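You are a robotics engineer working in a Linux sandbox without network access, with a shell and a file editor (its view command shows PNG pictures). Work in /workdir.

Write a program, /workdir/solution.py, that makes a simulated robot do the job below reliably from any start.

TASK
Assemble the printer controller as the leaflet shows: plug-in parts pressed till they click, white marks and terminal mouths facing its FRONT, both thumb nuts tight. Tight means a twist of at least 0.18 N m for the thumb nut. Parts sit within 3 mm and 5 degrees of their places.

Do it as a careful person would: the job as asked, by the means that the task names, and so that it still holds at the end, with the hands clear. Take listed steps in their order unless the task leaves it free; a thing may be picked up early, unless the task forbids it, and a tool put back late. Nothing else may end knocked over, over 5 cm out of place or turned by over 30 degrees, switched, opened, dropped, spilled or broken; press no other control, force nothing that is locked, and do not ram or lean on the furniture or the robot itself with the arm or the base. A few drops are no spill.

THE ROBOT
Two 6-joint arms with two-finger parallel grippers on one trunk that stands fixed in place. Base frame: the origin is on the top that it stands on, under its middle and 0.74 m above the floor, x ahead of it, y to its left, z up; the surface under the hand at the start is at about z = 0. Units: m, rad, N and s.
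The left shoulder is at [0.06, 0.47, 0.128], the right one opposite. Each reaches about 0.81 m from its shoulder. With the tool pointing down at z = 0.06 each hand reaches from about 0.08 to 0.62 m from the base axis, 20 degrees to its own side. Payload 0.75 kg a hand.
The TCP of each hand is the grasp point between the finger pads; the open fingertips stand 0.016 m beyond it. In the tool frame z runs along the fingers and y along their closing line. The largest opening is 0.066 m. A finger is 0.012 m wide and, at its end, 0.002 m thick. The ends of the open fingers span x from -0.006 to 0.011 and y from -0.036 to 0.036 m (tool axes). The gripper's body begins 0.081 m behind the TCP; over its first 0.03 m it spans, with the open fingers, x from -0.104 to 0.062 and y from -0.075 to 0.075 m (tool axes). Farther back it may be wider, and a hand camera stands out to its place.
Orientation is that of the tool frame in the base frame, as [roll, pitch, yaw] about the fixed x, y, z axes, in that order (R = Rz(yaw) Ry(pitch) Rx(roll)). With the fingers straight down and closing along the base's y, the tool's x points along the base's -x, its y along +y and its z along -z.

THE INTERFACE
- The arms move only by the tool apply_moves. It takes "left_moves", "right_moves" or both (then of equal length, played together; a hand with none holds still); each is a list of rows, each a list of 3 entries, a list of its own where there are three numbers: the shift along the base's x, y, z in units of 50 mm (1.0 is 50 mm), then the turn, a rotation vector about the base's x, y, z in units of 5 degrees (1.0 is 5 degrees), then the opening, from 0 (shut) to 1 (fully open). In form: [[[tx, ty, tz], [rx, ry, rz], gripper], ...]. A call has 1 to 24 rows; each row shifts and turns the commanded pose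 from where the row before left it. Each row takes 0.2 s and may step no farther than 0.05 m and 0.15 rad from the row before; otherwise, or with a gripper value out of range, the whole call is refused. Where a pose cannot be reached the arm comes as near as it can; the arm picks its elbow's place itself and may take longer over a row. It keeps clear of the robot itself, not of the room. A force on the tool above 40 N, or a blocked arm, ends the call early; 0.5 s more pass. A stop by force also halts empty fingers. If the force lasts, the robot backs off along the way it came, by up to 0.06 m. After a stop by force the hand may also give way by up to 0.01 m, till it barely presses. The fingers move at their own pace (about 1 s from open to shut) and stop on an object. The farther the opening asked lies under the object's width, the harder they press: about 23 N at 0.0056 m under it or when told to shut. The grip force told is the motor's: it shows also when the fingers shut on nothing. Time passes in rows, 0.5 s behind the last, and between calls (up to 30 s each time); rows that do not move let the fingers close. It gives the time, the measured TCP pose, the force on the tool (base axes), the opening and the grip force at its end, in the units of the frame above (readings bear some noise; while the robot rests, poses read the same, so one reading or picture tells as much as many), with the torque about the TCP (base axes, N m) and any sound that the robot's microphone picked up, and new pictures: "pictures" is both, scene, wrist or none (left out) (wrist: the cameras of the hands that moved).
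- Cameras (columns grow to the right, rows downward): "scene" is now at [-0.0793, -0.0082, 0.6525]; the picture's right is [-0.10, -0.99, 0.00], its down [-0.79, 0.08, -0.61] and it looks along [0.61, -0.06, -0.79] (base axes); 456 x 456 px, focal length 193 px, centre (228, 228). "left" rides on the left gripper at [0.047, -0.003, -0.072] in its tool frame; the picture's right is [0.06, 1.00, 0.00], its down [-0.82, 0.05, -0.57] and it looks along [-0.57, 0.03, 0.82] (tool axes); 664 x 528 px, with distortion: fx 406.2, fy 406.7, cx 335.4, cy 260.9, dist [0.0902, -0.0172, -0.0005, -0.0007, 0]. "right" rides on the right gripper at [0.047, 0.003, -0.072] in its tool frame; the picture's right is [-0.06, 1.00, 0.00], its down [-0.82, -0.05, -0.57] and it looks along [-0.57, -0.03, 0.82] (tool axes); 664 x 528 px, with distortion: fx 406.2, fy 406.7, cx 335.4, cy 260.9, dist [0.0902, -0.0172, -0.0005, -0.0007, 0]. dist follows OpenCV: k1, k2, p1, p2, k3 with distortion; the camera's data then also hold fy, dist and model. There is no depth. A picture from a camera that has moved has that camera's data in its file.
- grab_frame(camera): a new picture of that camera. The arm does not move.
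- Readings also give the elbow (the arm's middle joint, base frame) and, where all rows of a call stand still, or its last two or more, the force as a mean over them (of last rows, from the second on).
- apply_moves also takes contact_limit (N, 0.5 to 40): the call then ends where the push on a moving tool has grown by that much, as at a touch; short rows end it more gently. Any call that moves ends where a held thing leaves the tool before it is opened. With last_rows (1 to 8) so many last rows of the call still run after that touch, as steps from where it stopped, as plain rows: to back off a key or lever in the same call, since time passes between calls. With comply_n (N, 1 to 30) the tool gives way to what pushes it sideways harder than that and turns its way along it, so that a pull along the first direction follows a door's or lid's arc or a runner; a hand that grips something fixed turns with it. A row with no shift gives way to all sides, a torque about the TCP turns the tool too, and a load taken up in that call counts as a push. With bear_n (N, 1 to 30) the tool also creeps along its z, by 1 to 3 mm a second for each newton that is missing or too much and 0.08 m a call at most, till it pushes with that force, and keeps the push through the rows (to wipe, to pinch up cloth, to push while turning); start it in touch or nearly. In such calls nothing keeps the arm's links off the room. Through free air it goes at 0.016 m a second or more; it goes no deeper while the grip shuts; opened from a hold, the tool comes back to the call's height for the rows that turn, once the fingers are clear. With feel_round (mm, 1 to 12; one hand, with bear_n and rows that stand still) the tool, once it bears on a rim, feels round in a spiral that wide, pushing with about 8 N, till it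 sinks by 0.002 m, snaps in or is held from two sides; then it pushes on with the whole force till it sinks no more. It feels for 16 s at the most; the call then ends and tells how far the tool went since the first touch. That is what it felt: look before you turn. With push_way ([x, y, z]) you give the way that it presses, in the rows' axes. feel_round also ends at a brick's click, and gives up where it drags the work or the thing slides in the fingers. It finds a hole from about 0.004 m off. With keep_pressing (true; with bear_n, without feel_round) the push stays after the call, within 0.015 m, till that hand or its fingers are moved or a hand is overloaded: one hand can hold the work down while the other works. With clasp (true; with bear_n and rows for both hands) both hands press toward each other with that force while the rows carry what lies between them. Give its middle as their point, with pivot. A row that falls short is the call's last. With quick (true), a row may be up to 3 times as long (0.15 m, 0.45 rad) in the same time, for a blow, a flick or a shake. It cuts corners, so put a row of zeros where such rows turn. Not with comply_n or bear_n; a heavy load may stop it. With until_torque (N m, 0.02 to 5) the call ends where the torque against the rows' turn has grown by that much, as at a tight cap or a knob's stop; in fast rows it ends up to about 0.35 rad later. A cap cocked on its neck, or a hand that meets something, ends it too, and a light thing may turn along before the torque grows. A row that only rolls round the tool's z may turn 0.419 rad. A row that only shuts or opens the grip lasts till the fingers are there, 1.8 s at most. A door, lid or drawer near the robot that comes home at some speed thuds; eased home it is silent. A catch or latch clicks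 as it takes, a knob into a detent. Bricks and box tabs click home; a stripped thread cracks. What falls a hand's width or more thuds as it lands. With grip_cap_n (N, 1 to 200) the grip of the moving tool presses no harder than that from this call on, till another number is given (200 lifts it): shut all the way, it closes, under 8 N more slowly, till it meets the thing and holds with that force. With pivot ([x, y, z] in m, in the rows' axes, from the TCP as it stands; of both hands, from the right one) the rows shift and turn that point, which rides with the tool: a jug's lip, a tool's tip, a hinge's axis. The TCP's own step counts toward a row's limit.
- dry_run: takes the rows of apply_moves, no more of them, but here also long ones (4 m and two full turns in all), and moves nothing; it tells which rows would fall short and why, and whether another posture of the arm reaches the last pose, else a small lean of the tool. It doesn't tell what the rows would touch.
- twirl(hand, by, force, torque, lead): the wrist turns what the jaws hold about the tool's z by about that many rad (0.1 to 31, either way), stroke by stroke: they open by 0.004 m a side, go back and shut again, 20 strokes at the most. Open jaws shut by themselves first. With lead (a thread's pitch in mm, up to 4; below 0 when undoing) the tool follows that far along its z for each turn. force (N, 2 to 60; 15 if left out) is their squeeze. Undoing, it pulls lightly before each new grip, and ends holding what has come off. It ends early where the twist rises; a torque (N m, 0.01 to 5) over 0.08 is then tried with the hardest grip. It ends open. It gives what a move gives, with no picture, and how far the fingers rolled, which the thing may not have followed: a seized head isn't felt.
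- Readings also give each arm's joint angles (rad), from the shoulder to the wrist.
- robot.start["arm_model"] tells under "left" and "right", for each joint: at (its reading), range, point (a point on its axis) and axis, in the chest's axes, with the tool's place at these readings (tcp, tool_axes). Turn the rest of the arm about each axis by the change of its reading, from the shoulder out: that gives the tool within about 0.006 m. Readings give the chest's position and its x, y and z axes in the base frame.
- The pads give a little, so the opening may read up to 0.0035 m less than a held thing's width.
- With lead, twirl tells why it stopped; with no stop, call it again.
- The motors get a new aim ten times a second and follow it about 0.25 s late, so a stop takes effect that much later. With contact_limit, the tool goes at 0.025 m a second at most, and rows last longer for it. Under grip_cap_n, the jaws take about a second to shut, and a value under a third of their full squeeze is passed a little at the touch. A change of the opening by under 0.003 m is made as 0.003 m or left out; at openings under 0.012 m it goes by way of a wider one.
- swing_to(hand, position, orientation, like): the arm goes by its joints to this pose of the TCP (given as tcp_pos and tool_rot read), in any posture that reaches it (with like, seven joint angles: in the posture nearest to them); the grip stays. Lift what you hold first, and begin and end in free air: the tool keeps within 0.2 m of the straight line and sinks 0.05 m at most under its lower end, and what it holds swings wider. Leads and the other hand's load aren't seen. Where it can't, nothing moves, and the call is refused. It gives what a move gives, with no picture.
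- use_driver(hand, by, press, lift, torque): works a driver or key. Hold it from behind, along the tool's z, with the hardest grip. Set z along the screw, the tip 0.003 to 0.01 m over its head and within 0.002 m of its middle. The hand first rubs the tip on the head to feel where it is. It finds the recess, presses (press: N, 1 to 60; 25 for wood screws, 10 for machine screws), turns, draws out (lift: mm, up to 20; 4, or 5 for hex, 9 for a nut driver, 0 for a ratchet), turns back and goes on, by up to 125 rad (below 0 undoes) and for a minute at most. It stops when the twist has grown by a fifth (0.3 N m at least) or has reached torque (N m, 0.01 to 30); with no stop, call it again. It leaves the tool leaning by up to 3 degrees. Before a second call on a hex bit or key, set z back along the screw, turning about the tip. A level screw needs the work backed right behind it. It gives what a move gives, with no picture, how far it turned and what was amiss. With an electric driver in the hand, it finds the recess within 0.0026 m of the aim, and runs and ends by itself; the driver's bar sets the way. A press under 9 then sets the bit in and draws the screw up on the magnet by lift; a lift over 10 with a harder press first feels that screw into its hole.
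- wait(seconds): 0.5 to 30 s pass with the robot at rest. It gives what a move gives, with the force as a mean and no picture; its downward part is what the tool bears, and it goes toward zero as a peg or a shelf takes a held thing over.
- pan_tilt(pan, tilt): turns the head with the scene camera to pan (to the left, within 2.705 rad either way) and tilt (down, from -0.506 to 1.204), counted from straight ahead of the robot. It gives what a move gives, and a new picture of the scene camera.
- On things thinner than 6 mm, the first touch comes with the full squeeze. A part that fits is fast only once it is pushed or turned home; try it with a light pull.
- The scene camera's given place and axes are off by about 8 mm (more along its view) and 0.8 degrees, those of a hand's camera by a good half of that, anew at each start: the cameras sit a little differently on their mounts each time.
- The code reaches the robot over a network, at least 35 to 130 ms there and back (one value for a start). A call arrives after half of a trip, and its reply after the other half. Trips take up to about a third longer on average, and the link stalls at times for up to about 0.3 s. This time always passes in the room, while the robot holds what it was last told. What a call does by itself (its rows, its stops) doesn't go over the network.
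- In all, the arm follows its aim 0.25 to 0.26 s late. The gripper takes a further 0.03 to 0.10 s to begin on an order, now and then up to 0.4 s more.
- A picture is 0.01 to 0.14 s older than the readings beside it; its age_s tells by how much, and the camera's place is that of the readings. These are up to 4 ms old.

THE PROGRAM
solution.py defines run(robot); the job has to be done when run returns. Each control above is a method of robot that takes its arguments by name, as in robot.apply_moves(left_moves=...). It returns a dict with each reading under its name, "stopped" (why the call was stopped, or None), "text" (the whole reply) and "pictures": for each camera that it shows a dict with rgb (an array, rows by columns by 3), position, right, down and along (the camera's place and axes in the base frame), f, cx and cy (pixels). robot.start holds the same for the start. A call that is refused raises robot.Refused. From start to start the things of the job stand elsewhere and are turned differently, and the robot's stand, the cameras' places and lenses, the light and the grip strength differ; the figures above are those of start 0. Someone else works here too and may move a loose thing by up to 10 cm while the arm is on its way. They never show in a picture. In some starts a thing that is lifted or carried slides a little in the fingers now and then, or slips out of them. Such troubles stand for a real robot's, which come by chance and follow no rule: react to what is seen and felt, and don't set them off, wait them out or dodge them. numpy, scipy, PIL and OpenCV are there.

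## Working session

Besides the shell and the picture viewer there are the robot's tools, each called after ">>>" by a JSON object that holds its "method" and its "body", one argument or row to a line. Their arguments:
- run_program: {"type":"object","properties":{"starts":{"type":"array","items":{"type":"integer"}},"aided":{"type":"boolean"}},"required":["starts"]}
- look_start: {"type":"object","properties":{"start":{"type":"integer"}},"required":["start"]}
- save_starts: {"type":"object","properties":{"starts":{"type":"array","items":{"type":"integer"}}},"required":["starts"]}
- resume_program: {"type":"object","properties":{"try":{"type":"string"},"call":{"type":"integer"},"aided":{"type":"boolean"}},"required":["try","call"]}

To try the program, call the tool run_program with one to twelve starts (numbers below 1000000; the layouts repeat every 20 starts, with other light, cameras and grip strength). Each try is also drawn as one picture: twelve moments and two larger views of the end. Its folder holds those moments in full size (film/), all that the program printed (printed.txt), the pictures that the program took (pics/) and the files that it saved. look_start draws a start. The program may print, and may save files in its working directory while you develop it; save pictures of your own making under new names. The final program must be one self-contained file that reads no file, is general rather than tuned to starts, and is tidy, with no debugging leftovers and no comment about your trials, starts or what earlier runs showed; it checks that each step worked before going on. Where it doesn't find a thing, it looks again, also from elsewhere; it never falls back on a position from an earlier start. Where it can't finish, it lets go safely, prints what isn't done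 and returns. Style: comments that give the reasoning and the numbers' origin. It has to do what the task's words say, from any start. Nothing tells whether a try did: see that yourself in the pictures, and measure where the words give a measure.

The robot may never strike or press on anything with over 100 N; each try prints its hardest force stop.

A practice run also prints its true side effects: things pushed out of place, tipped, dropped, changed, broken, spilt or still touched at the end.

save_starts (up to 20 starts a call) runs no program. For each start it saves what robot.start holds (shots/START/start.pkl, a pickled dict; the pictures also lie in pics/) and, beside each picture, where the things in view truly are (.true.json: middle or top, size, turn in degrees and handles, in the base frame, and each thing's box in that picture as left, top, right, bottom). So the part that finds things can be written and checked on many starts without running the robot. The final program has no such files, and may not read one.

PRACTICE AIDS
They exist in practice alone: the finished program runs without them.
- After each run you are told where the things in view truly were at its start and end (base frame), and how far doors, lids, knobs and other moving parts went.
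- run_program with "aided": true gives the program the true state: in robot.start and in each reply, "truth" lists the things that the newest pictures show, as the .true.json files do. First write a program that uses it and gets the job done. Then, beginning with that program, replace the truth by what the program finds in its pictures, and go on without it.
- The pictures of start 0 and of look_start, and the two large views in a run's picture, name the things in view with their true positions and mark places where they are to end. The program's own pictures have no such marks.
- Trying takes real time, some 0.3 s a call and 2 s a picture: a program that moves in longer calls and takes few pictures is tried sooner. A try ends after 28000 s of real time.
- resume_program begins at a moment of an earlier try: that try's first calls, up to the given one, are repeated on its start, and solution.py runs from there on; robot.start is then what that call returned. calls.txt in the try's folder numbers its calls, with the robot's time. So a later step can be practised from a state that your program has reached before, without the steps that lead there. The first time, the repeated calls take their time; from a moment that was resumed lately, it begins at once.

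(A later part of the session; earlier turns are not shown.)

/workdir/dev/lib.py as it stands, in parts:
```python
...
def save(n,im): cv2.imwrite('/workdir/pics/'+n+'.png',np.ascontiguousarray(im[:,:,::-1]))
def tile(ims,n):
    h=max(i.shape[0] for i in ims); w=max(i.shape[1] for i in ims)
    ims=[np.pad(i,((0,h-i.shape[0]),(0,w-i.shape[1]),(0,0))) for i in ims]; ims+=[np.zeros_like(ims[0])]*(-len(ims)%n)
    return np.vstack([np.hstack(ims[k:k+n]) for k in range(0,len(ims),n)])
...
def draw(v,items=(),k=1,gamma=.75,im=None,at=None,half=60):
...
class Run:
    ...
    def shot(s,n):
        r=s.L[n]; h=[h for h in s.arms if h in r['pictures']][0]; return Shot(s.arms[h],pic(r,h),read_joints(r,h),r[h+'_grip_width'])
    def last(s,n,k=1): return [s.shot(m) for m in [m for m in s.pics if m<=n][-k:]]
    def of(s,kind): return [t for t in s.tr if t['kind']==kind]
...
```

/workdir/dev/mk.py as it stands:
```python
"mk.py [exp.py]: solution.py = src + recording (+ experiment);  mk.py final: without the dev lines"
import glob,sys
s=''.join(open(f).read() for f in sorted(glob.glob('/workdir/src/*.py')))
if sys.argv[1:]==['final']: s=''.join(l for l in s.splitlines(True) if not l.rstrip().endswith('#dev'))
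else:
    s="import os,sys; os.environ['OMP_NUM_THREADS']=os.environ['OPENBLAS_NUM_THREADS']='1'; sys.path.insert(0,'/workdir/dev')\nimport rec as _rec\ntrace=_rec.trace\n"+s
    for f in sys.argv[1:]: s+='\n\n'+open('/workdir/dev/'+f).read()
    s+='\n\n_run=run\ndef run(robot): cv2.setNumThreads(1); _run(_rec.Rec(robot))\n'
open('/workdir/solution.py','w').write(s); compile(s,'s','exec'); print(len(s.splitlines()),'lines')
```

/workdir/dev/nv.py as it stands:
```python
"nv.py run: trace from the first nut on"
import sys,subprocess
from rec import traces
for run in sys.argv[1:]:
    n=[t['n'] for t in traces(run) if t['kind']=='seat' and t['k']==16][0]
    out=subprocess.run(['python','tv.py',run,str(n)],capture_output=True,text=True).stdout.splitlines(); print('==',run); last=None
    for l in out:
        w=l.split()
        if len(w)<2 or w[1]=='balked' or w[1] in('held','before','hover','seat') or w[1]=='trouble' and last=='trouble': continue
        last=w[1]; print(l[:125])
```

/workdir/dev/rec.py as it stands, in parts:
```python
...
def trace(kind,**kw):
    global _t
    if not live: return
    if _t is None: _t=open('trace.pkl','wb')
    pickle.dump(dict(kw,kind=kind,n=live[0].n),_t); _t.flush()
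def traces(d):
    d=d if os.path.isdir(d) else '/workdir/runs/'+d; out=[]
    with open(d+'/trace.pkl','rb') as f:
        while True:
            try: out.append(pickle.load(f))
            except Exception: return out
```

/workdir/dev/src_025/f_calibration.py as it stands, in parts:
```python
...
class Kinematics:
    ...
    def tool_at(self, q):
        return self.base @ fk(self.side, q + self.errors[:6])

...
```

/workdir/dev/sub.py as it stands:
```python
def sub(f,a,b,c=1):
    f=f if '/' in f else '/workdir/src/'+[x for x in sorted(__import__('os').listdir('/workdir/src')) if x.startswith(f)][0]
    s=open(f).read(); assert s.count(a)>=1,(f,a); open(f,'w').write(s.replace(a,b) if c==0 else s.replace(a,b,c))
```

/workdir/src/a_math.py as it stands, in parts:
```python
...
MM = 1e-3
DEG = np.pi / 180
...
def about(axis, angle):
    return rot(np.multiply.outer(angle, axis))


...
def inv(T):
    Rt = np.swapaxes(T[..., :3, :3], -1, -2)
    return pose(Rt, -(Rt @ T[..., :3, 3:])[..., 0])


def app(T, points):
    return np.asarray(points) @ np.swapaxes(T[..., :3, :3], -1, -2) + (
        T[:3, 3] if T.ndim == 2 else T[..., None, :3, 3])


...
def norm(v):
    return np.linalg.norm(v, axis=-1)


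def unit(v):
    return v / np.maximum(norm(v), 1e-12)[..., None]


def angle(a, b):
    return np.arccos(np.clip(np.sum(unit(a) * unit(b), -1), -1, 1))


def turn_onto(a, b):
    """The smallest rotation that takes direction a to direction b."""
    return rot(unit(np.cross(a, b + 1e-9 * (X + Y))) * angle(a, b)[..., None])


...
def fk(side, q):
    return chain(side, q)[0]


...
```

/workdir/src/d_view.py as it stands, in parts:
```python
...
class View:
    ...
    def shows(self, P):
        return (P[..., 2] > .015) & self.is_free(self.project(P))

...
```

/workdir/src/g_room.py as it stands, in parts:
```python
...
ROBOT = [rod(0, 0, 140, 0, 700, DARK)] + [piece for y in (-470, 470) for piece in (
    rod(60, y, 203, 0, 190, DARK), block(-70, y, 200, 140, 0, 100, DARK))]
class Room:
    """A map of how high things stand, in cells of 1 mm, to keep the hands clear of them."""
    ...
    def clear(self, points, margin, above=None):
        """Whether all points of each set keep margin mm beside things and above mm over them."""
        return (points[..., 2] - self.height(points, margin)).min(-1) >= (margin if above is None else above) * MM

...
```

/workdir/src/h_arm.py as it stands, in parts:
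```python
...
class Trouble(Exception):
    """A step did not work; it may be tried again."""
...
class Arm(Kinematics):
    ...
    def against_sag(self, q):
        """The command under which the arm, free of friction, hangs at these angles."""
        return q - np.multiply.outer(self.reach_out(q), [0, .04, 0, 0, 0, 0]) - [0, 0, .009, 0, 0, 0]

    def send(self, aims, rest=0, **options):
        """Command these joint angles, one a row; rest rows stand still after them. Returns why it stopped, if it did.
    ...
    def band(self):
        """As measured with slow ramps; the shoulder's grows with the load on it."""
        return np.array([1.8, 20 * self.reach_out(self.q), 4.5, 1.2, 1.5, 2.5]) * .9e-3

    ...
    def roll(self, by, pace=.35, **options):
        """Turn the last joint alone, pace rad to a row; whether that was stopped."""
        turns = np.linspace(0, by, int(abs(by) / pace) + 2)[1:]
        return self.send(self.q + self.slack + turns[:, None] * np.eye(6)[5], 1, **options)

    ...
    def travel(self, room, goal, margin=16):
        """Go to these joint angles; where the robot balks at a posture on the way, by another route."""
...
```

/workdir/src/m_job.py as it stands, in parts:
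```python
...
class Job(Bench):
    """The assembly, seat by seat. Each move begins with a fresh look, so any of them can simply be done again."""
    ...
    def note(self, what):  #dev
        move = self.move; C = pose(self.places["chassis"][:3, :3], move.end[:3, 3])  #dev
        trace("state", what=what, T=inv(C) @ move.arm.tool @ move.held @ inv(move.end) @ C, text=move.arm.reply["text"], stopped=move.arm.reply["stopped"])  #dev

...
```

```bash
cd /workdir/dev; python nv.py 030_start39 030_start34 030_start23 | grep -v "^[0-9]* chassis" | cut -c1-110 | awk '{ if ($2=="stroke") {printf "%s s%s %s %s; ", $1,$3,$4,$5; s=1} else { if (s) print ""; s=0; print } }' | head -90
```

```text
== 030_start39
1372 ckpt 16 2810.8
1380 stock 3 thum 447,-358,9 t0 w0.91 a0.60 l0.4
1380 move thumb nut right via cost 2.3 tilt 0 lean 0/0 w 25.7 gap 3.5 tip [-2  0  3] y [0 1 0] z [ 0.  0. -1.]
1390 gripped 24.4 of 25.7 [ 0.1  0.  -1. ]
1408 stock 3 thum 230,-1,9 t0 w0.82 a0.64 l0.3
1408 move thumb nut left final cost 0.3 tilt 0 lean 0/0 w 25.7 gap 3.5 tip [-2  0  3] y [0 1 0] z [ 0.  0. -1.
1416 blocked ('owed', array([ 0.  , -0.  ,  0.01])) ('gap', array([ 0.  , -0.  ,  0.  , -0.01, -0.01,  0.01]))
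1425 gripped 24.4 of 25.7 [-1.1  0.  -1.5]
1450 borne [0.2 0.1 5.2 | 0 -0 -0] 
1455 s2.2 [-0.3 -0.5; 
1463 blocked ('owed', array([-0.01, -0.01,  0.  ])) ('gap', array([-0.01, -0.02,  0.01,  0.01,  0.05,  0.  ]))
1465 trouble the fingers missed the thumb nut
1477 result [0.6 -0.3 5.1 | -1 2 -1] a 0.67 col 0
1477 move thumb nut left final cost 0.3 tilt 2 lean 2/0 w 25.7 gap 3.5 tip [-2  0  3] y [0 1 0] z [ 0.  0. -1.
1489 gripped 24.5 of 25.7 [-0.2  0.  -1. ]
1493 s2.1 [ 0.2; 
1496 blocked ('owed', array([-0.01,  0.01, -0.  ])) ('gap', array([-0.  ,  0.  , -0.  , -0.02,  0.08,  0.01]))
1499 blocked ('owed', array([ 0.01,  0.01, -0.01])) ('gap', array([ 0.02,  0.03, -0.01,  0.04,  0.15,  0.  ]))
1501 trouble the fingers missed the thumb nut
1512 result [0.6 0.0 4.1 | -1 1 -0] a 0.67 col 0
1512 move thumb nut left final cost 1.0 tilt 1 lean 1/0 w 25.7 gap 3.5 tip [-2  0  3] y [0 1 0] z [ 0.  0. -1.
1520 gripped 24.4 of 25.7 [ 0.2  0.  -0.9]
1530 s5.7 [ 0.4; 
1534 blocked ('owed', array([0.01, 0.  , 0.01])) ('gap', array([ 0.01,  0.  ,  0.01, -0.01, -0.02,  0.02]))
1536 trouble the fingers missed the thumb nut
1548 result [-0.1 0.8 3.9 | 0 1 0] a 0.67 col 0
1548 move thumb nut left final cost 1.0 tilt 1 lean 1/0 w 25.7 gap 3.5 tip [-3  0  3] y [0 1 0] z [ 0.  0. -1.
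1560 gripped 24.4 of 25.7 [ 0.3 -0.  -0.7]
1564 s2.1 [ 0.6; 
1566 blocked ('owed', array([-0.01,  0.01, -0.01])) ('gap', array([-0.01,  0.01, -0.01,  0.01,  0.1 ,  0.01]))
1569 blocked ('owed', array([-0.01,  0.01, -0.  ])) ('gap', array([-0.01,  0.01, -0.01,  0.05,  0.19,  0.01]))
1571 trouble the fingers missed the thumb nut
1583 result [-0.3 0.7 3.4 | -0 2 -0] a 0.68 col 0
1583 move thumb nut left final cost 1.0 tilt 2 lean 2/0 w 25.7 gap 3.5 tip [-2  0  3] y [0 1 0] z [ 0.  0. -1.
1596 gripped 24.4 of 25.7 [0.6 0.  1.4]
1600 s2.0 [ 0.5; 
1608 trouble the fingers missed the thumb nut
1620 result [0.5 -0.6 3.6 | -1 1 0] a 0.64 col 0
1620 trouble there is no way to take the thumb nut
1628 result [0.5 0.1 3.0 | -1 -0 -1] a 0.68 col 0
1628 move thumb nut left final cost 2.4 tilt 0 lean 0/0 w 25.7 gap 3.5 tip [-2  0  3] y [0 1 0] z [ 0.  0. -1.
1645 gripped 24.9 of 25.7 [ 0.2  0.  -0.1]
1646 s0.0 [-0.2 -0.2; 1664 s5.6 [-1.6 1.8; 
1667 blocked ('owed', array([-0.01, -0.01,  0.  ])) ('gap', array([-0.02, -0.02,  0.01, -0.  ,  0.01, -0.  ]))
1669 trouble the fingers missed the thumb nut
1681 result [0.5 1.2 2.7 | -1 2 0] a 0.70 col 0
1681 trouble there is no way to take the thumb nut
1690 result [-0.1 0.1 2.8 | -1 0 -0] a 0.67 col 0
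1690 trouble there is no way to take the thumb nut
1698 result [-0.3 -0.0 3.2 | -1 0 -0] a 0.66 col 0
1698 trouble there is no way to take the thumb nut
1707 result [-0.4 0.1 2.5 | -1 0 -0] a 0.64 col 0
1707 trouble there is no way to take the thumb nut
1716 result [-0.4 1.3 2.5 | -1 1 1] a 0.68 col 0
1716 trouble there is no way to take the thumb nut
1724 result [-0.4 1.0 1.9 | -0 1 0] a 0.71 col 0
1724 trouble there is no way to take the thumb nut
1732 result [0.8 0.4 2.8 | -2 1 -0] a 0.66 col 0
1732 trouble there is no way to take the thumb nut
1741 result [0.5 0.4 3.7 | -1 1 0] a 0.69 col 0
1741 trouble there is no way to take the thumb nut
1750 result [0.2 0.4 2.7 | -1 -0 -0] a 0.68 col 0
1750 trouble there is no way to take the thumb nut
1758 result [-0.3 -0.1 3.3 | -1 -0 0] a 0.69 col 0
1758 trouble there is no way to take the thumb nut
1766 result [0.6 0.2 2.7 | -1 2 1] a 0.67 col 0
1766 trouble there is no way to take the thumb nut
1774 result [-0.3 -0.1 3.1 | -1 0 0] a 0.67 col 0
1774 trouble there is no way to take the thumb nut
1779 ckpt 16 3676.0
1786 stock 3 thum 440,45,66 t0 w0.49 a0.69 l0.6
1786 move thumb nut left via cost 2.6 tilt 0 lean 15/15 w 25.7 gap 3.5 tip [-3  0  4] y [0 1 0] z [-0.3  0.  -
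1797 gripped 24.4 of 25.7 [-0.7 -0.   0.4]
1801 trouble the left arm was stopped: stopped in row 5 (left hand): the force on the tool passed its limit at
1813 found [107.3 -34.9 0.8 | -1 0 -34] a 0.10 n 2695 
1817 found [-101.7 132.3 7.4 | -6 4 39] a 0.02 n 2313 
1817 trouble the chassis is not in sight
1821 found [127.2 0.4 -0.6 | 2 3 34] a 0.09 n 3685 
1825 found [143.0 2.9 -4.4 | -1 -10 13] a 0.20 n 2629 
1825 trouble the chassis is not in sight
1829 found [95.4 -75.4 -0.5 | 0 1 -44] a 0.08 n 1444 
1833 found [151.7 89.8 5.0 | 1 7 -11] a 0.15 n 3208 
1833 trouble the chassis is not in sight
1837 found [139.1 88.2 1.3 | -2 -2 -36] a 0.11 n 1729 
1841 found [154.8 75.2 -2.6 | -0 1 -31] a 0.14 n 2949 
1841 trouble the chassis is not in sight
1845 found [110.8 -66.3 -1.6 | 1 -0 -34] a 0.12 n 2348 
1849 found [165.0 96.7 -10.4 | 0 -1 6] a 0.14 n 3953 
1849 trouble the chassis is not in sight
```

```bash
cd /workdir/dev; cat > np_.py <<'E'
from lib import *
from tv import said
shown=set()
for run in sys.argv[1:]:
    R=Run(run); S=R.of('send'); out={'left':[],'right':[]}; seq=[]
    def flush():
        if len(seq)>=4:
            h=seq[0]['side']; q=np.array([t['q'] for t in seq]); z=R.arms[h].tool_at(q)[:,:2,2]/DEG; zc=z[:,0]+1j*z[:,1]
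            A=np.c_[np.ones(len(q)),np.exp(-1j*q[:,5])]; c=np.linalg.lstsq(A,zc,rcond=None)[0]; out[h].append('%.1f'%abs(c[1]))
        seq.clear()
    for t in S:
        r=R.L[t['n']]; h=t['side']
        if 'until_torque' in r['kw'] and not t['stopped']: seq.append(t); continue
        flush()
        if t['stopped']: out[h].append('S')
        elif 'out of reach' in t['reply']:
            out[h].append('OOR')
            if len(shown)<2: shown.add(t['n']); print([l for l in t['reply'].splitlines() if 'reach' in l or 'command' in l])
        elif 'feel_round' in r['kw']: out[h].append('f')
        elif 'bear_n' in r['kw'] and out[h][-1:]!=['b']: out[h].append('b')
    for h in out: print(run[4:],h[0],' '.join(out[h])[:230])
E
python np_.py 030_start{20,23,24,27,29,32,34,35,39}
```

```text
['left hand out of reach, approached as far as the arm can: row 1 (row 1: the arm is stretched; short by 0.005 m and 0.035 rad)']
['left hand out of reach, approached as far as the arm can: row 1 (row 1: the arm is stretched; short by 0.012 m and 0.052 rad)']
start20 l b S b f b OOR OOR 2.0 S S S S S S S S S S S S S S S S S S S S S
start20 r b S b f b f b S b S b f b S b
start23 l b 0.6 0.8 0.5 0.4 0.7 0.8 S
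start23 r b S b S b f b f b S b f b f b S b
start24 l b f b S b f b 0.3 0.2 0.4 0.4 0.3 0.3 0.4 S
start24 r b S b S b S b f b 0.3 0.3 0.4 0.3 0.3 0.2 0.3 S
start27 l b S b 0.5 0.4 0.3 0.3 0.2 0.3 S
start27 r b S b S b f b f b 2.4 2.6 2.4 2.3 2.4 2.5 2.3 S
start29 l b f b S b 0.0 0.3 0.1 0.3 0.2 0.2 0.4 S
start29 r b S b f b S b S b S b S b S b S 1.6 1.4 1.3 1.1 1.2 1.2 1.5 S
start32 l b S b f b f b 3.4 3.2 3.3 OOR 1.7 1.7 2.2 S S
start32 r b S b S b f b OOR b OOR b 1.4 1.4 1.6 1.5 0.9 1.4 0.8 S
start34 l b f b f b f b 3.6 OOR 0.5 0.6 0.6 0.6 0.7 0.5 0.5 S
start34 r b f b f b S b f b S b S b
start35 l b f b f b f b S b 0.3 0.1 0.3 0.1 0.2 0.1 S
start35 r b S b S b f b 0.3 0.3 0.5 0.2 0.5 0.5 0.5 S
start39 l b S b f b 1.5 1.5 1.7 S S S S S S S
start39 r b f b f b f b f b
```

```bash
cd /workdir/dev; cat > e.py <<'E'
from sub import sub
sub('h_arm','''        self.slack = np.clip(self.slack, -self.band, self.band)

''','''        self.hang_free()

    def hang_free(self):
        """Note that the hand touches nothing: then no command can lead its joint by more than the band."""
        self.slack = np.clip(self.slack, -self.band, self.band)

''')
sub('h_arm','''    def withdraw(self, room):''','''    def true_up(self):
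        """Find the orientation that the robot really commands, since pressing and feeling change it unseen.

        Rolled about a false axis the hand wobbles, and the wobble's circle is the error. It needs free air all round.
        """
        aimed, misses = [], []
        for turn in np.linspace(-2.5, 2.5, 5) * (-1 if self.q[5] > 0 else 1):
            if self.roll(turn - self.q[5]):
                raise Trouble(f"the {self.side} hand cannot roll")
            aimed.append(self.aimed[:, :2])
            misses.append(fk(self.side, self.q)[:3, 2] - self.aimed[:, 2])
        error = np.linalg.lstsq(np.vstack(aimed - np.mean(aimed, 0)), np.ravel(misses), rcond=None)[0]
        trace("wobble", error=error / DEG)  #dev
        self.aimed = self.aimed @ turn_onto(Z, unit(np.append(error, 1)))
        self.hang_free()

    def withdraw(self, room):''')
E
python e.py; cat > x5.py <<'E'
def run(robot):
    b=Job(robot); room=Room([(ROBOT,np.eye(4))])
    for a in b.arms.values(): a.travel(room,b.PARKED[a.side])
    for a in b.arms.values():
        def m(tag):
            A=a.aimed.copy(); t=robot.clock; a.true_up(); print(a.side,tag,'%.2f deg  %.0f s'%(angle(A[:,2],a.aimed[:,2])/DEG,robot.clock-t))
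        m('start'); a.aimed=a.aimed@about(X,3*DEG); m('spoilt 3'); m('again')
        a.aimed=None; a.send([a.q+a.slack]); m('from readings')
        a.aimed=a.aimed@about(Y,3*DEG)
        T=fk(a.side,a.against_sag(b.PARKED[a.side])); t=robot.clock
        r=a.note(robot.swing_to(hand=a.side,position=T[:3,3].tolist(),orientation=Rotation.from_matrix(T[:3,:3]).as_euler('xyz').tolist(),like=list(a.reply[a.side+'_joint angles'])))
        print('swing %.1f s'%(robot.clock-t),(a.q-b.PARKED[a.side]).round(3)); a.aimed=T[:3,:3]; a.slack*=0; m('after swing')
E
python mk.py x5.py
```

```text
2541 lines
```

>>> {"method": "run_program", "body": {
  "starts": [20,39],
  "aided": true
}}

```text
start 20: the program ran to its end; ended at 89 s after 56 calls; force stops 0; side effects: none; picture: runs/031_start20/film.png
truly, at the start (base frame, m): controller chassis middle [0.402, -0.023, 0.042], turned -84.0 degrees; main board middle [0.278, 0.2, 0.031], turned -90.0 degrees; bridge pillar middle [0.329, -0.163, 0.026], turned 176.0 degrees; fan bridge middle [0.425, 0.2, 0.027], turned -90.0 degrees; motor driver middle [0.4, -0.249, 0.02], turned 33.0 degrees; motor driver middle [0.366, -0.165, 0.02], turned 71.0 degrees; motor driver middle [0.37, -0.297, 0.022], turned -90.0 degrees; motor driver middle [0.297, -0.415, 0.02], turned 73.0 degrees; motor driver middle [0.322, -0.288, 0.021], turned -130.0 degrees; network module middle [0.305, -0.225, 0.021], turned -90.0 degrees; flat fuse middle [0.487, -0.336, 0.012], turned 27.0 degrees; flat fuse middle [0.466, -0.276, 0.012], turned 138.0 degrees; terminal block middle [0.138, -0.182, 0.007], turned 163.0 degrees; terminal block middle [0.128, -0.32, 0.007], turned -104.0 degrees; thumb nut middle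 [0.44, -0.315, 0.017], turned -90.0 degrees; thumb nut middle [0.44, -0.375, 0.017], turned -90.0 degrees
truly, at the end (base frame, m): controller chassis middle [0.402, -0.023, 0.042], turned -84.0 degrees; main board middle [0.278, 0.2, 0.031], turned -90.0 degrees; fan bridge middle [0.425, 0.2, 0.027], turned -90.0 degrees; motor driver middle [0.297, -0.415, 0.02], turned 73.0 degrees; motor driver middle [0.322, -0.288, 0.021], turned -130.0 degrees; network module middle [0.305, -0.225, 0.021], turned -90.0 degrees; terminal block middle [0.138, -0.182, 0.007], turned 163.0 degrees; terminal block middle [0.128, -0.32, 0.007], turned -104.0 degrees; terminal block middle [0.236, -0.292, 0.016], turned 83.0 degrees; terminal block middle [0.248, -0.434, 0.007], turned -17.0 degrees
left start 0.09 deg  9 s
left spoilt 3 3.01 deg  7 s
left again 0.06 deg  7 s
left from readings 0.22 deg  7 s
swing 2.5 s [-0.    -0.007  0.007 -0.    -0.001  0.005]
left after swing 0.06 deg  9 s
right start 0.11 deg  9 s
right spoilt 3 3.01 deg  7 s
right again 0.04 deg  7 s
right from readings 0.04 deg  7 s
swing 2.6 s [-0.     0.002 -0.006  0.     0.002 -0.01 ]
right after swing 0.02 deg  9 s

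start 39: the program ran to its end; ended at 95 s after 56 calls; force stops 0; side effects: none; picture: runs/031_start39/film.png
truly, at the start (base frame, m): controller chassis middle [0.357, 0.004, 0.042], turned -90.0 degrees; main board middle [0.278, 0.25, 0.031], turned -90.0 degrees; bridge pillar middle [0.314, -0.131, 0.026], turned -158.0 degrees; bridge pillar middle [0.459, -0.055, 0.026], turned -172.0 degrees; fan bridge middle [0.425, 0.25, 0.027], turned -90.0 degrees; motor driver middle [0.454, -0.202, 0.021], turned -13.0 degrees; motor driver middle [0.315, -0.197, 0.021], turned 90.0 degrees; motor driver middle [0.521, -0.341, 0.01], turned 24.0 degrees; motor driver middle [0.482, -0.267, 0.02], turned -147.0 degrees; motor driver middle [0.294, -0.358, 0.02], turned -173.0 degrees; network module middle [0.467, 0.071, 0.018], turned 166.0 degrees; flat fuse middle [0.339, -0.29, 0.012], turned 122.0 degrees; flat fuse middle [0.28, -0.207, 0.012], turned 15.0 degrees; terminal block middle [0.206, -0.137, 0.016], turned 59.0 degrees; terminal block middle [0.253, -0.293, 0.016], turned -1.0 degrees; terminal block middle [0.154, -0.343, 0.007], turned -43.0 degrees
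truly, at the end (base frame, m): controller chassis middle [0.357, 0.004, 0.042], turned -90.0 degrees; main board middle [0.278, 0.25, 0.031], turned -90.0 degrees; bridge pillar middle [0.314, -0.131, 0.026], turned -158.0 degrees; bridge pillar middle [0.459, -0.055, 0.026], turned -172.0 degrees; fan bridge middle [0.425, 0.25, 0.027], turned -90.0 degrees; motor driver middle [0.454, -0.202, 0.021], turned -13.0 degrees; motor driver middle [0.315, -0.197, 0.021], turned 90.0 degrees; motor driver middle [0.521, -0.341, 0.01], turned 24.0 degrees; motor driver middle [0.482, -0.267, 0.02], turned -147.0 degrees; motor driver middle [0.294, -0.358, 0.02], turned -173.0 degrees; network module middle [0.467, 0.071, 0.018], turned 166.0 degrees; flat fuse middle [0.339, -0.29, 0.012], turned 122.0 degrees; terminal block middle [0.206, -0.137, 0.016], turned 59.0 degrees; terminal block middle [0.253, -0.293, 0.016], turned -1.0 degrees; terminal block middle [0.154, -0.343, 0.007], turned -43.0 degrees; terminal block middle [0.212, -0.388, 0.011], turned -19.0 degrees
left start 0.20 deg  9 s
left spoilt 3 2.79 deg  8 s
left again 0.08 deg  8 s
left from readings 0.03 deg  8 s
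swing 2.7 s [-0.001  0.006 -0.007  0.002  0.002 -0.005]
left after swing 0.04 deg  9 s
right start 0.12 deg  9 s
right spoilt 3 2.91 deg  8 s
right again 0.09 deg  8 s
right from readings 0.18 deg  8 s
swing 2.7 s [ 0.001 -0.008  0.005  0.    -0.001  0.004]
right after swing 0.05 deg  9 s
```

```bash
cd /workdir/dev; python tv.py 030_start31 97 175 | cut -c1-170; python tv.py 030_start27 | grep -E "stock" | head -1 | cut -c1-900; cat > q.py <<'E'
from lib import *
for run,name,at in (('030_start27','netw',(.463,-.058)),('030_start23','thum',(.443,-.409))):
    print(run)
    for t in traces(run):
        if t['kind']=='rejected' and norm(t['point'][:2]-at)<.03: print(t['n'],(t['point']/MM).round(),t['part'] and (t['part'][0],round(t['part'][1],2),round(t['part'][2],2)))
        if t['kind']=='stock':
            for p in t['parts']:
                if norm(p[1][:2,3]-at)<.03: print(t['n'],'found',p[0],(p[1][:3,3]/MM).round(),np.round(p[2:],2))
E
python q.py
```

```text
103 stock 33 term 225,-244,17 t90 w1.26 a0.81 l0.4; term 110,-268,7 t90 w1.11 a0.86 l0.3; term 222,-333,16 t90 w1.32 a0.84 l0.5; term 116,-165,7 t90 w1.07 a0.82 l0.3; red
104 ckpt 0 286.2
104 seat 0 main board
110 move main board left final cost 0.0 tilt 0 lean 0/0 w 36.2 gap 3.5 tip [ 0 -1 10] y [-1  0  0] z [ 0.  0. -1.]
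114 before [-0.4 -0.1 0.4 | 0 0 0] a 0.75 n 1481 
120 gripped 35.3 of 36.2 [ 0.1  0.  -1.6]
123 held [-0.1 -0.1 -0.2 | -0 0 0] a 0.67 n 1181 w 35.3 near 0.74
125 held [-0.1 -0.1 -0.2 | -0 0 0] a 0.66 n 1177 w 35.3 near 0.70
125 chassis [0.0 -0.0 0.0 | 0 0 0] a 0.00 n 0 
128 held [-0.1 -0.1 -0.2 | -0 0 0] a 0.67 n 1177 w 35.3 near 0.71
128 chassis [0.0 -0.0 0.0 | 0 0 0] a 0.00 n 0 
136 hover [0.3 -0.0 53.8 | -0 0 0] 
138 borne [2.3 0.8 51.3 | 0 -1 0] 
139 borne [2.8 -1.5 41.6 | 0 -1 -0] the left tool went since the first touch: [-0.0022, -0.0006, -0.0095] stopped in row 5 (left hand): it sank an
140 held [-3.8 0.2 -1.2 | -1 -14 -0] a 0.52 n 1257 w 35.3 near 0.34
142 blocked ('owed', array([ 0.  ,  0.  , -0.02])) ('gap', array([ 0.  ,  0.01, -0.03,  0.02,  0.01, -0.01]))
143 over [5.3 -2.9 31.5 | 1 -1 0] 
144 down [5.4 -2.8 31.5 | 1 -1 0] 
151 chassis [0.0 -1.1 0.7 | -0 0 0] a 0.32 n 656 
151 trouble the chassis is not where it was
155 found [-0.1 11.4 1.0 | -0 -2 0] a 0.39 n 1767 
163 chassis [-0.4 -2.8 -1.1 | -0 -0 1] a 0.43 n 626 
163 chassis [0.0 0.1 -0.1 | 0 -0 0] a 0.46 n 1034 
163 result [0.1 0.3 3.0 | -0 -0 -0] a 0.19 col 0
168 chassis [0.2 0.9 0.8 | -0 0 -1] a 0.38 n 1380 
168 chassis [-0.0 0.1 -0.0 | -0 0 -0] a 0.41 n 2121 
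168 result [-0.1 -0.3 52.2 | -0 0 0] a 0.17 col 0
168 trouble the main board is not in its seat
172 found [0.5 -8.6 0.6 | -2 -0 0] a 0.44 n 1895 
98 stock 31 term 65,-295,6 t90 w1.18 a0.83 l0.3; term 80,-240,6 t90 w1.22 a0.83 l0.5; term 253,-279,15 t90 w1.16 a0.75 l0.3; term 145,-167,6 t90 w1.00 a0.87 l0.3; red  409,-321,13 t94 w0.88 a0.79 l1.0; moto 393,-366,11 t1 w0.77 a0.75 l0.5; moto 375,-249,12 t0 w0.78 a0.73 l0.3; moto 484,-111,10 t0 w0.80 a0.76 l0.4; moto 447,-218,13 t25 w0.78 a0.75 l0.5; blue 322,-264,12 t90 w0.75 a0.78 l0.4; moto 517,-315,16 t117 w0.34 a0.64 l0.0; netw 469,-61,10 t0 w0.20 a0.71 l1.0; thum 438,-366,9 t3 w0.53 a0.84 l0.4; thum 444,-268,9 t2 w0.69 a0.75 l0.3; pill 465,31,43 t179 w0.87 a0.75 l1.0; pill 404,-150,43 t179 w0.76 a0.72 l1.0; pill 465,205,8 t88 w0.79 a0.48 l1.0
030_start27
98 found network module [469. -61.  10.] [0.2  0.71 1.  ]
637 [461. -67.  17.] ('network module', np.float64(0.14), np.float64(0.6))
637 [475. -69.  18.] ('thumb nut', np.float64(0.0), np.float64(0.19))
637 [484. -61.  17.] ('thumb nut', np.float64(0.0), np.float64(0.14))
637 [486. -74.  26.] ('thumb nut', np.float64(0.0), np.float64(0.12))
637 [468. -60.  24.] ('pillar', np.float64(0.19), np.float64(0.17))
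637 [478. -58.  20.] ('pillar', np.float64(0.19), np.float64(0.13))
637 [466. -49.  18.] ('pillar', np.float64(0.2), np.float64(0.16))
637 [454. -54.  17.] ('pillar', np.float64(0.19), np.float64(0.19))
637 [475. -72.  22.] ('pillar', np.float64(0.22), np.float64(0.24))
637 [483. -48.  15.] ('pillar', np.float64(0.21), np.float64(0.15))
637 [460. -73.  27.] ('pillar', np.float64(0.19), np.float64(0.17))
644 [461. -67.  17.] ('network module', np.float64(0.13), np.float64(0.65))
644 [467. -70.  17.] ('thumb nut', np.float64(0.0), np.float64(0.14))
644 [468. -58.  15.] ('thumb nut', np.float64(0.0), np.float64(0.16))
644 [479. -71.  19.] ('thumb nut', np.float64(0.02), np.float64(0.16))
644 [454. -64.  22.] ('thumb nut', np.float64(0.0), np.float64(0.16))
644 [470. -60.  23.] ('pillar', np.float64(0.17), np.float64(0.11))
644 [481. -57.  19.] ('pillar', np.float64(0.17), np.float64(0.13))
644 [470. -49.  20.] ('pillar', np.float64(0.18), np.float64(0.13))
644 [457. -60.  23.] ('pillar', np.float64(0.17), np.float64(0.14))
644 [459. -49.  16.] ('pillar', np.float64(0.2), np.float64(0.18))
644 [467. -74.  23.] ('pillar', np.float64(0.17), np.float64(0.13))
644 [479. -71.  22.] ('pillar', np.float64(0.2), np.float64(0.19))
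699 found network module [469. -61.  10.] [0.31 0.73 0.83]
706 [473. -71.  19.] ('thumb nut', np.float64(0.0), np.float64(0.07))
706 [463. -60.  16.] ('thumb nut', np.float64(0.0), np.float64(0.07))
706 [477. -57.  15.] ('thumb nut', np.float64(0.0), np.float64(0.06))
706 [484. -73.  18.] ('thumb nut', np.float64(0.0), np.float64(0.09))
706 [470. -61.  23.] ('pillar', np.float64(0.21), np.float64(0.15))
706 [459. -61.  22.] ('pillar', np.float64(0.16), np.float64(0.14))
706 [483. -56.  19.] ('pillar', np.float64(0.22), np.float64(0.17))
706 [469. -49.  19.] ('pillar', np.float64(0.18), np.float64(0.17))
706 [467. -74.  19.] ('pillar', np.float64(0.21), np.float64(0.17))
706 [456. -48.  15.] ('pillar', np.float64(0.17), np.float64(0.15))
706 [480. -72.  19.] ('pillar', np.float64(0.19), np.float64(0.19))
721 [450. -60.  26.] ('network module', np.float64(0.07), np.float64(0.16))
721 [450. -71.  26.] ('blue fuse', np.float64(0.1), np.float64(0.24))
889 found network module [470. -61.  11.] [0.19 0.69 1.  ]
895 [463. -69.  17.] ('network module', np.float64(0.05), np.float64(0.07))
895 [469. -71.  19.] ('thumb nut', np.float64(0.03), np.float64(0.1))
895 [466. -58.  16.] ('thumb nut', np.float64(0.03), np.float64(0.12))
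895 [480. -69.  17.] ('thumb nut', np.float64(0.07), np.float64(0.11))
895 [474. -82.  25.] ('thumb nut', np.float64(0.02), np.float64(0.11))
895 [462. -82.  26.] ('thumb nut', np.float64(0.02), np.float64(0.12))
895 [470. -58.  22.] ('pillar', np.float64(0.15), np.float64(0.22))
895 [481. -56.  18.] ('pillar', np.float64(0.15), np.float64(0.15))
895 [468. -46.  15.] ('pillar', np.float64(0.13), np.float64(0.2))
895 [477. -69.  26.] ('pillar', np.float64(0.15), np.float64(0.17))
895 [457. -53.  18.] ('pillar', np.float64(0.17), np.float64(0.28))
895 [461. -69.  26.] ('pillar', np.float64(0.16), np.float64(0.22))
895 [456. -62.  24.] ('pillar', np.float64(0.15), np.float64(0.16))
913 [457. -64.  19.] ('blue fuse', np.float64(0.17), np.float64(0.65))
913 [463. -54.  17.] ('network module', np.float64(0.16), np.float64(0.15))
913 [465. -61.  27.] ('pillar', np.float64(0.32), np.float64(0.24))
913 found blue fuse [463. -68.  11.] [0.19 0.74 0.3 ]
913 found pillar [475. -51.  15.] [0.43 0.65 0.23]
030_start23
100 [ 439. -409.    8.] ('thumb nut', np.float64(0.05), np.float64(0.59))
100 [ 436. -421.    9.] ('thumb nut', np.float64(0.06), np.float64(0.6))
100 [ 427. -409.   15.] ('thumb nut', np.float64(0.04), np.float64(0.62))
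100 [ 452. -417.    7.] ('thumb nut', np.float64(0.04), np.float64(0.61))
1492 [ 438. -408.    9.] ('thumb nut', np.float64(0.08), np.float64(0.51))
1492 [ 451. -409.   11.] ('thumb nut', np.float64(0.09), np.float64(0.53))
1492 [ 439. -423.    8.] ('thumb nut', np.float64(0.04), np.float64(0.51))
1492 [ 451. -421.    7.] ('thumb nut', np.float64(0.03), np.float64(0.51))
1492 [ 426. -413.   14.] ('thumb nut', np.float64(0.03), np.float64(0.54))
1492 [ 438. -398.   14.] ('thumb nut', np.float64(0.04), np.float64(0.54))
1498 [ 440. -408.    8.] ('thumb nut', np.float64(0.14), np.float64(0.6))
1498 [ 450. -417.    9.] ('thumb nut', np.float64(0.06), np.float64(0.55))
1498 [ 452. -405.   12.] ('thumb nut', np.float64(0.11), np.float64(0.58))
1498 [ 433. -422.   10.] ('thumb nut', np.float64(0.11), np.float64(0.57))
1498 [ 427. -410.   13.] ('thumb nut', np.float64(0.07), np.float64(0.54))
1498 [ 439. -397.   14.] ('thumb nut', np.float64(0.15), np.float64(0.6))
1556 [ 434. -417.   11.] ('thumb nut', np.float64(0.04), np.float64(0.56))
1556 [ 440. -405.   11.] ('thumb nut', np.float64(0.06), np.float64(0.59))
1556 [ 449. -416.   10.] ('thumb nut', np.float64(0.06), np.float64(0.58))
1556 [ 443. -427.   12.] ('thumb nut', np.float64(0.06), np.float64(0.59))
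1556 [ 450. -403.   11.] ('thumb nut', np.float64(0.06), np.float64(0.56))
1774 [ 444. -416.    7.] ('thumb nut', np.float64(0.04), np.float64(0.58))
1774 [ 441. -406.    8.] ('thumb nut', np.float64(0.04), np.float64(0.57))
1774 [ 430. -418.   12.] ('thumb nut', np.float64(0.0), np.float64(0.58))
1774 [ 420. -416.   18.] ('thumb nut', np.float64(0.0), np.float64(0.61))
```

```bash
cd /workdir/dev; cat > q.py <<'E'
from lib import *
R=Run('030_start31'); ims=[draw(R.shot(n))[::2,::2] for n in (128,140)]+[draw(s)[::2,::2] for s in R.last(163,2)]
R=Run('030_start27'); ims+=[draw(s,k=2,at=np.array([.469,-.061,.018]),half=66) for s in R.last(637,3)+R.last(895,1)]
R=Run('030_start23'); ims+=[draw(s,k=2,at=np.array([.443,-.409,.008]),half=66) for s in R.last(1498,3)]
R=Run('028_start16'); n=R.of('stock')[0]['n']; at=np.array([.44,-.388,.008]); ims+=[draw(s,k=2,at=at,half=66) for s in R.last(n,20) if s.shows(app(inv(s.T),at[None]))[0]][-1:]
save('a',tile(ims,4))
E
python q.py
```

```text
(no output)
```

View /workdir/pics/a.png

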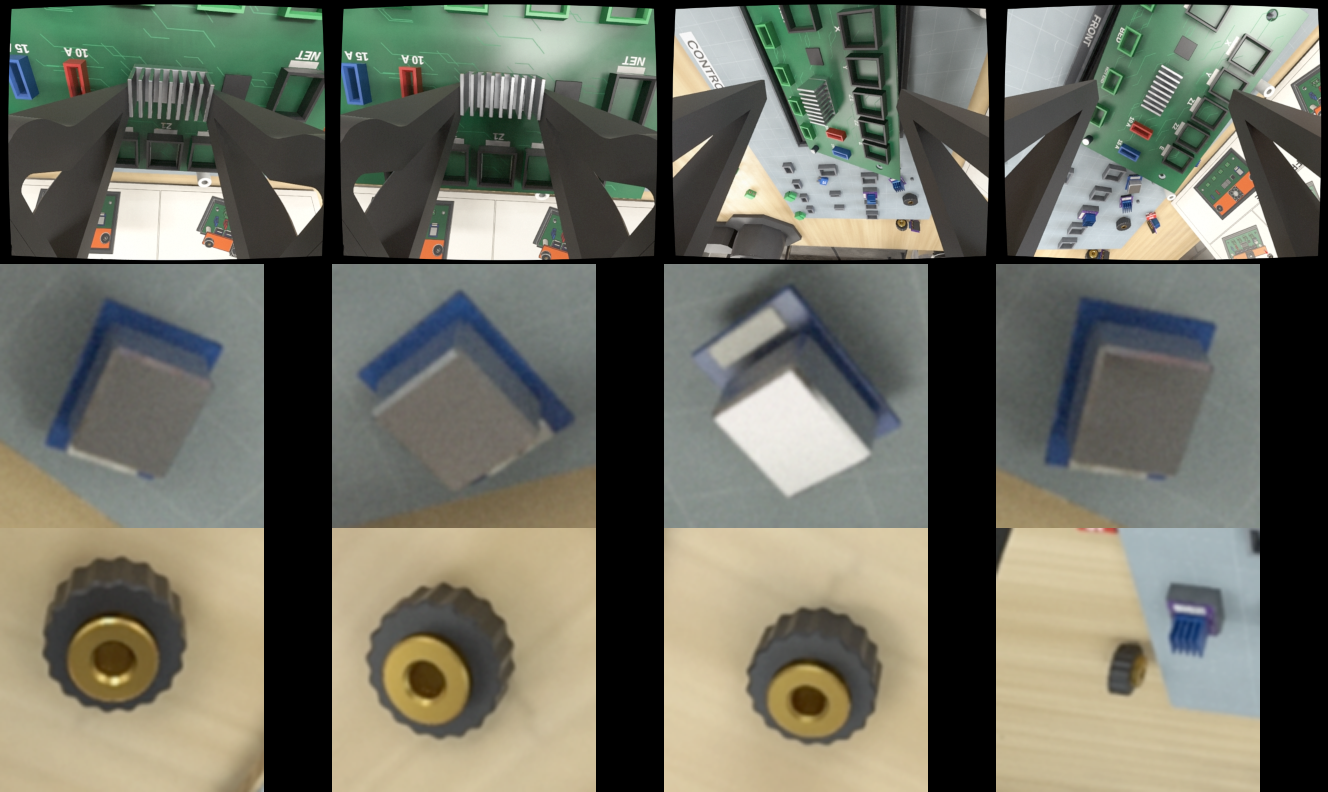

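```bash
cd /workdir; cat src/d_view.py
```

```text
# --------------------------------------------------------------- pictures

def ramp(value, lo, hi):
    return np.clip((value - lo) / (hi - lo), 0, 1)


def tint_of(colours):
    """Brightness, and the tint as red against green and blue against yellow."""
    r, g, b = np.moveaxis(colours, -1, 0)
    light = (r + g + b) / 3
    return light, np.stack([r - g, b - (r + g) / 2], -1) / (3 * light[..., None] + .12)


def likeness(colours):
    """How well each colour fits each material, from 0 to 1, along a new last axis.

    Colours are in units of the kit board's own colour, which takes out the
    camera's cast and gain. Shading then changes only the brightness, and glare
    or blur only the saturation, so the coloured materials go by their hue.
    """
    light, shade = tint_of(colours)
    u, v = np.moveaxis(shade, -1, 0)
    strength, hue = np.hypot(u, v), np.arctan2(v, u) / DEG

    def tint(middle, half, least):
        off = abs((hue - middle + 180) % 360 - 180)
        return ramp(strength, .5 * least, 1.4 * least) * ramp(off, half + 7, half - 7)

    plain = ramp(strength, .2, .1)
    nothing = np.zeros_like(light)
    return np.stack([nothing, tint(108, 24, .14), tint(54, 28, .11), tint(205, 38, .1), tint(-33, 18, .26),
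                     tint(-64, 14, .22), plain * ramp(light, .75, .35),
                     ramp(strength, .12, .06) * ramp(light, .9, 1.3), ramp(strength, .1, .04), nothing], -1)


class View:
    """An undistorted picture with the camera's pose and the pixels that nothing hides."""
    lens_maps = {}

    def __init__(self, picture, T, white=(160, 160, 160)):
        self.T, self.white = T, np.float32(white)
        self.f = np.array([picture["f"], picture.get("fy", picture["f"])])
        self.c = np.array([picture["cx"], picture["cy"]])
        rgb = np.ascontiguousarray(picture["rgb"][..., :3])
        self.size = np.array(rgb.shape[1::-1])
        lens = (*self.f, *self.c, *picture.get("dist", (0, 0, 0, 0)))
        if lens not in self.lens_maps:
            K = np.array([[lens[0], 0, lens[2]], [0, lens[1], lens[3]], [0, 0, 1]])
            self.lens_maps[lens] = cv2.initUndistortRectifyMap(
                K, np.array(lens[4:], float), None, K, rgb.shape[1::-1], cv2.CV_32FC2)[0]
        source = self.lens_maps[lens]
        self.rgb = cv2.GaussianBlur(cv2.remap(rgb, source, None, cv2.INTER_CUBIC), (0, 0), .6)
        self.free = self.lit = ((source > 4) & (source < self.size - 5)).all(2).astype(np.uint8)

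    def project(self, P):
        return P[..., :2] / np.maximum(P[..., 2:], 1e-4) * self.f + self.c

    def pixels(self, world_points):
        return self.project(app(inv(self.T), world_points))

    def rays(self, px):
        return np.concatenate([(px - self.c) / self.f, np.ones(px.shape[:-1] + (1,))], -1)

    def at(self, image, px):
        u, v = np.moveaxis(np.clip(px + .5, 0, self.size - 1).astype(int), -1, 0)
        return image[v, u]

    def is_free(self, px):
        return self.at(self.free, px) > 0

    def shows(self, P):
        return (P[..., 2] > .015) & self.is_free(self.project(P))

    def colours(self, px):
        count = px[..., 0].size
        grid = np.resize(np.float32(px).reshape(-1, 2), (count // 1024 + 1, 1024, 2))
        found = cv2.remap(self.rgb, grid, None, cv2.INTER_LINEAR).reshape(-1, 3)[:count]
        return found.reshape(px.shape[:-1] + (3,)) / self.white

    def cover(self, pieces, M, margin=3):
        """Mask of the pixels that these pieces cover, with a margin in pixels."""
        mask = np.zeros_like(self.free)
        for lo, hi, _, _ in pieces:
            P = app(M, np.vstack([lo, hi]) * MM)
            ahead = P[:, 2] > .01
            if ahead.any():
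                a, b = P[ahead][:, None], P[~ahead][None]
                cuts = a + (b - a) * ((a[..., 2:] - .01) / (a[..., 2:] - b[..., 2:]))
                px = self.project(np.vstack([P[ahead], cuts.reshape(-1, 3)]))
                cv2.fillConvexPoly(mask, cv2.convexHull(np.int32(np.round(px))), 1)
        return cv2.dilate(mask, cv2.getStructuringElement(cv2.MORPH_ELLIPSE, (2 * margin + 1,) * 2))

    def hide(self, pieces, M, margin=3):
        self.free = self.free & (1 - self.cover(pieces, M, margin))

    def creases(self):
        """Every edge in the picture, strong or faint, as a complex number of size up to 1.

        Its angle is twice that of the edge's normal, so it does not matter which side is the brighter.
        """
        tones = np.sqrt(self.rgb / self.white + .02)
        slope = (cv2.Sobel(tones, -1, 1, 0) + 1j * cv2.Sobel(tones, -1, 0, 1)) / 8
        twice = np.sum(slope ** 2, -1)
        size = np.sqrt(abs(twice)) + 1e-6
        return twice / cv2.dilate(size, np.ones((5, 5))) ** 2 * ramp(size, .004, .016) * self.free


def seek_edges(view, px, normal, material, reach):
    """How far along its normal each expected edge lies in the picture, and how sure that is.

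    Of the steps in colour within reach, the one is taken whose two sides look
    most like the materials that belong there. Otherwise the close edges of a
    socket's wall or of a fin would all settle on the same strong step.
    """
    steps = np.arange(-reach - 2, reach + 3)
    line = px[:, None] + steps[None, :, None] * normal[:, None]
    colours, rows = view.colours(line), np.arange(len(px))
    fits = likeness(colours)
    first, second = fits[rows, :, material[0]], fits[rows, :, material[1]]
    lead = first - second
    gate = .15 + (lead[:, :-4] + lead[:, 1:-3] - lead[:, 3:-1] - lead[:, 4:]) / 2
    crease = (material[0] == material[1]) & (material[0] != ANY) & (material[0] < DARK)
    gate[crease] = .4 * np.minimum(first[crease, :-4], first[crease, 4:])
    slope = norm(colours[:, 2:] - colours[:, :-2]) / 2
    left, middle, right = slope[:, :-2], slope[:, 1:-1], slope[:, 2:]
    merit = (middle >= left) * (middle > right) * view.is_free(line[:, 2:-2]) * np.sqrt(middle) * gate
    best = (merit * np.exp(-(steps[2:-2] / reach) ** 2)).argmax(1)
    left, middle, right, merit = (a[rows, best] for a in (left, middle, right, merit))
    fine = np.clip(.5 * (left - right) / np.minimum(left - 2 * middle + right, -1e-6), -.5, .5)
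    return best - reach + fine, ramp(middle, .015, .06) * ramp(merit, 0, .1)


def nudge(T, step, pivot):
    """T shifted by step[:3] and turned by step[3:] about the pivot."""
    R = rot(step[3:])
    return pose(R, pivot - R @ pivot + step[:3]) @ T


def gap_between(T, T0, pivot):
    """The step that nudges T0 into T."""
    D = T @ inv(T0)
    return np.concatenate([(D[..., :3, :3] @ pivot[..., None])[..., 0] + D[..., :3, 3] - pivot,
                           rotvec(D[..., :3, :3])], -1)


class Fit:
    """The pose at which a solid's edges lie on those of one or more pictures.

    leeway tells how far (m, rad) it may well be from the first guess, or from the
    expected pose; it holds the pose in the ways that the pictures leave open. T is the result, agreed
    the share of edge points found within a pixel and count their number, and
    firmness the information on a nudge about pivot.
    """

    def __init__(self, solid, views, T, reaches=(6, 4, 3, 2), leeway=(.01, .3), pivot=None, expected=None):
        self.T, self.agreed, self.count = T, 0., 0
        self.pivot = app(T, solid.middle) if pivot is None else pivot
        self.firmness = np.zeros((6, 6))
        hold = np.repeat(leeway, 6 // len(leeway)) ** -2.
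        for reach in reaches:
            found = [self.match(solid, view, reach) for view in views]
            found = [f for f in found if f is not None]
            if not found:
                return
            for scale in (.5, .33, .25):
                misses, J, sure = (np.concatenate(a) for a in zip(*(self.misses(*f[:-1]) for f in found)))
                # Neighbouring points share their errors: each counts like a miss of 2 pixels.
                weight = sure / (1 + (misses / max(.7, scale * reach)) ** 2) ** 2 / 4
                self.firmness = J.T @ (J * weight[:, None])
                pull = J.T @ (weight * misses) - hold * gap_between(self.T, T if expected is None else expected, self.pivot)
                self.T = nudge(self.T, np.linalg.solve(self.firmness + np.diag(hold), pull), self.pivot)
            # A crease within one material may well be too faint to see; it counts only where it shows.
            due = (sure > .2) | np.concatenate([f[-1] for f in found])
            self.count = due.sum()
            self.agreed = np.sum((abs(misses) < 1) & (sure > .2)) / max(self.count, 1)

    @property
    def merit(self):
        return self.count * (2 * self.agreed - 1)

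    def match(self, solid, view, reach):
        M = inv(view.T) @ self.T
        i, normal, material = solid.edges(view, M)
        if len(i) < 8:
            return None
        px = view.project(app(M, solid.points[i]))
        off, sure = seek_edges(view, px, normal, material, reach)
        return view, solid.points[i], normal, px + off[:, None] * normal, sure, material[0] != material[1]

    def misses(self, view, points, normal, target, sure):
        world = app(self.T, points)
        P = app(inv(view.T), world)
        slope = normal * view.f / P[:, 2:]
        slope = np.c_[slope, -np.sum(slope * P[:, :2], 1) / P[:, 2]] @ view.T[:3, :3].T
        return (np.sum((target - view.project(P)) * normal, 1),
                np.c_[slope, np.cross(world - self.pivot, slope)], sure)


def grid(*axes):
    return np.stack(np.meshgrid(*axes, indexing="ij"), -1).reshape(-1, len(axes))


def best_changes(view, things, changes, count=1):
    """Of many changes to the camera frame, those under which the things' colours fall into place.

    things are pairs of a solid and its pose. The test is a coarse one, made a
    few pixels to either side of each edge, to bring Fit within its reach.
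    """
    points, normals, materials = [], [], []
    for solid, T in things:
        M = inv(view.T) @ T
        i, normal, material = solid.edges(view, M)
        keep = material[0] != material[1]
        points.append(app(M, solid.points[i[keep]]))
        normals.append(normal[keep])
        materials.append(material.T[keep])
    points, normals, materials = np.vstack(points), np.vstack(normals), np.vstack(materials)
    if len(points) < 20:
        return []
    few = np.linspace(0, len(points) - 1, min(len(points), 250)).astype(int)
    points, normals, (a, b) = points[few], normals[few], materials[few].T
    fits = likeness(cv2.GaussianBlur(view.rgb, (0, 0), 1.5)[::2, ::2] / view.white) * view.free[::2, ::2, None]
    scores = []
    for some in np.array_split(changes, len(changes) // 1000 + 1):
        px, score = view.project(app(some, points)), 0
        for side in (-1, 1):
            u, v = np.moveaxis(np.clip(px + 3 * side * normals, 0, view.size - 1).astype(int) // 2, -1, 0)
            score = score + side * (fits[v, u, b] - fits[v, u, a]).mean(1)
        scores.append(score)
    scores, best = np.concatenate(scores), []
    probe = view.project(app(changes, points[::50]))
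    for _ in range(count):
        k = scores.argmax()
        best.append(changes[k])
        scores[norm(probe - probe[k]).max(1) < 15] = -9
    return best
```

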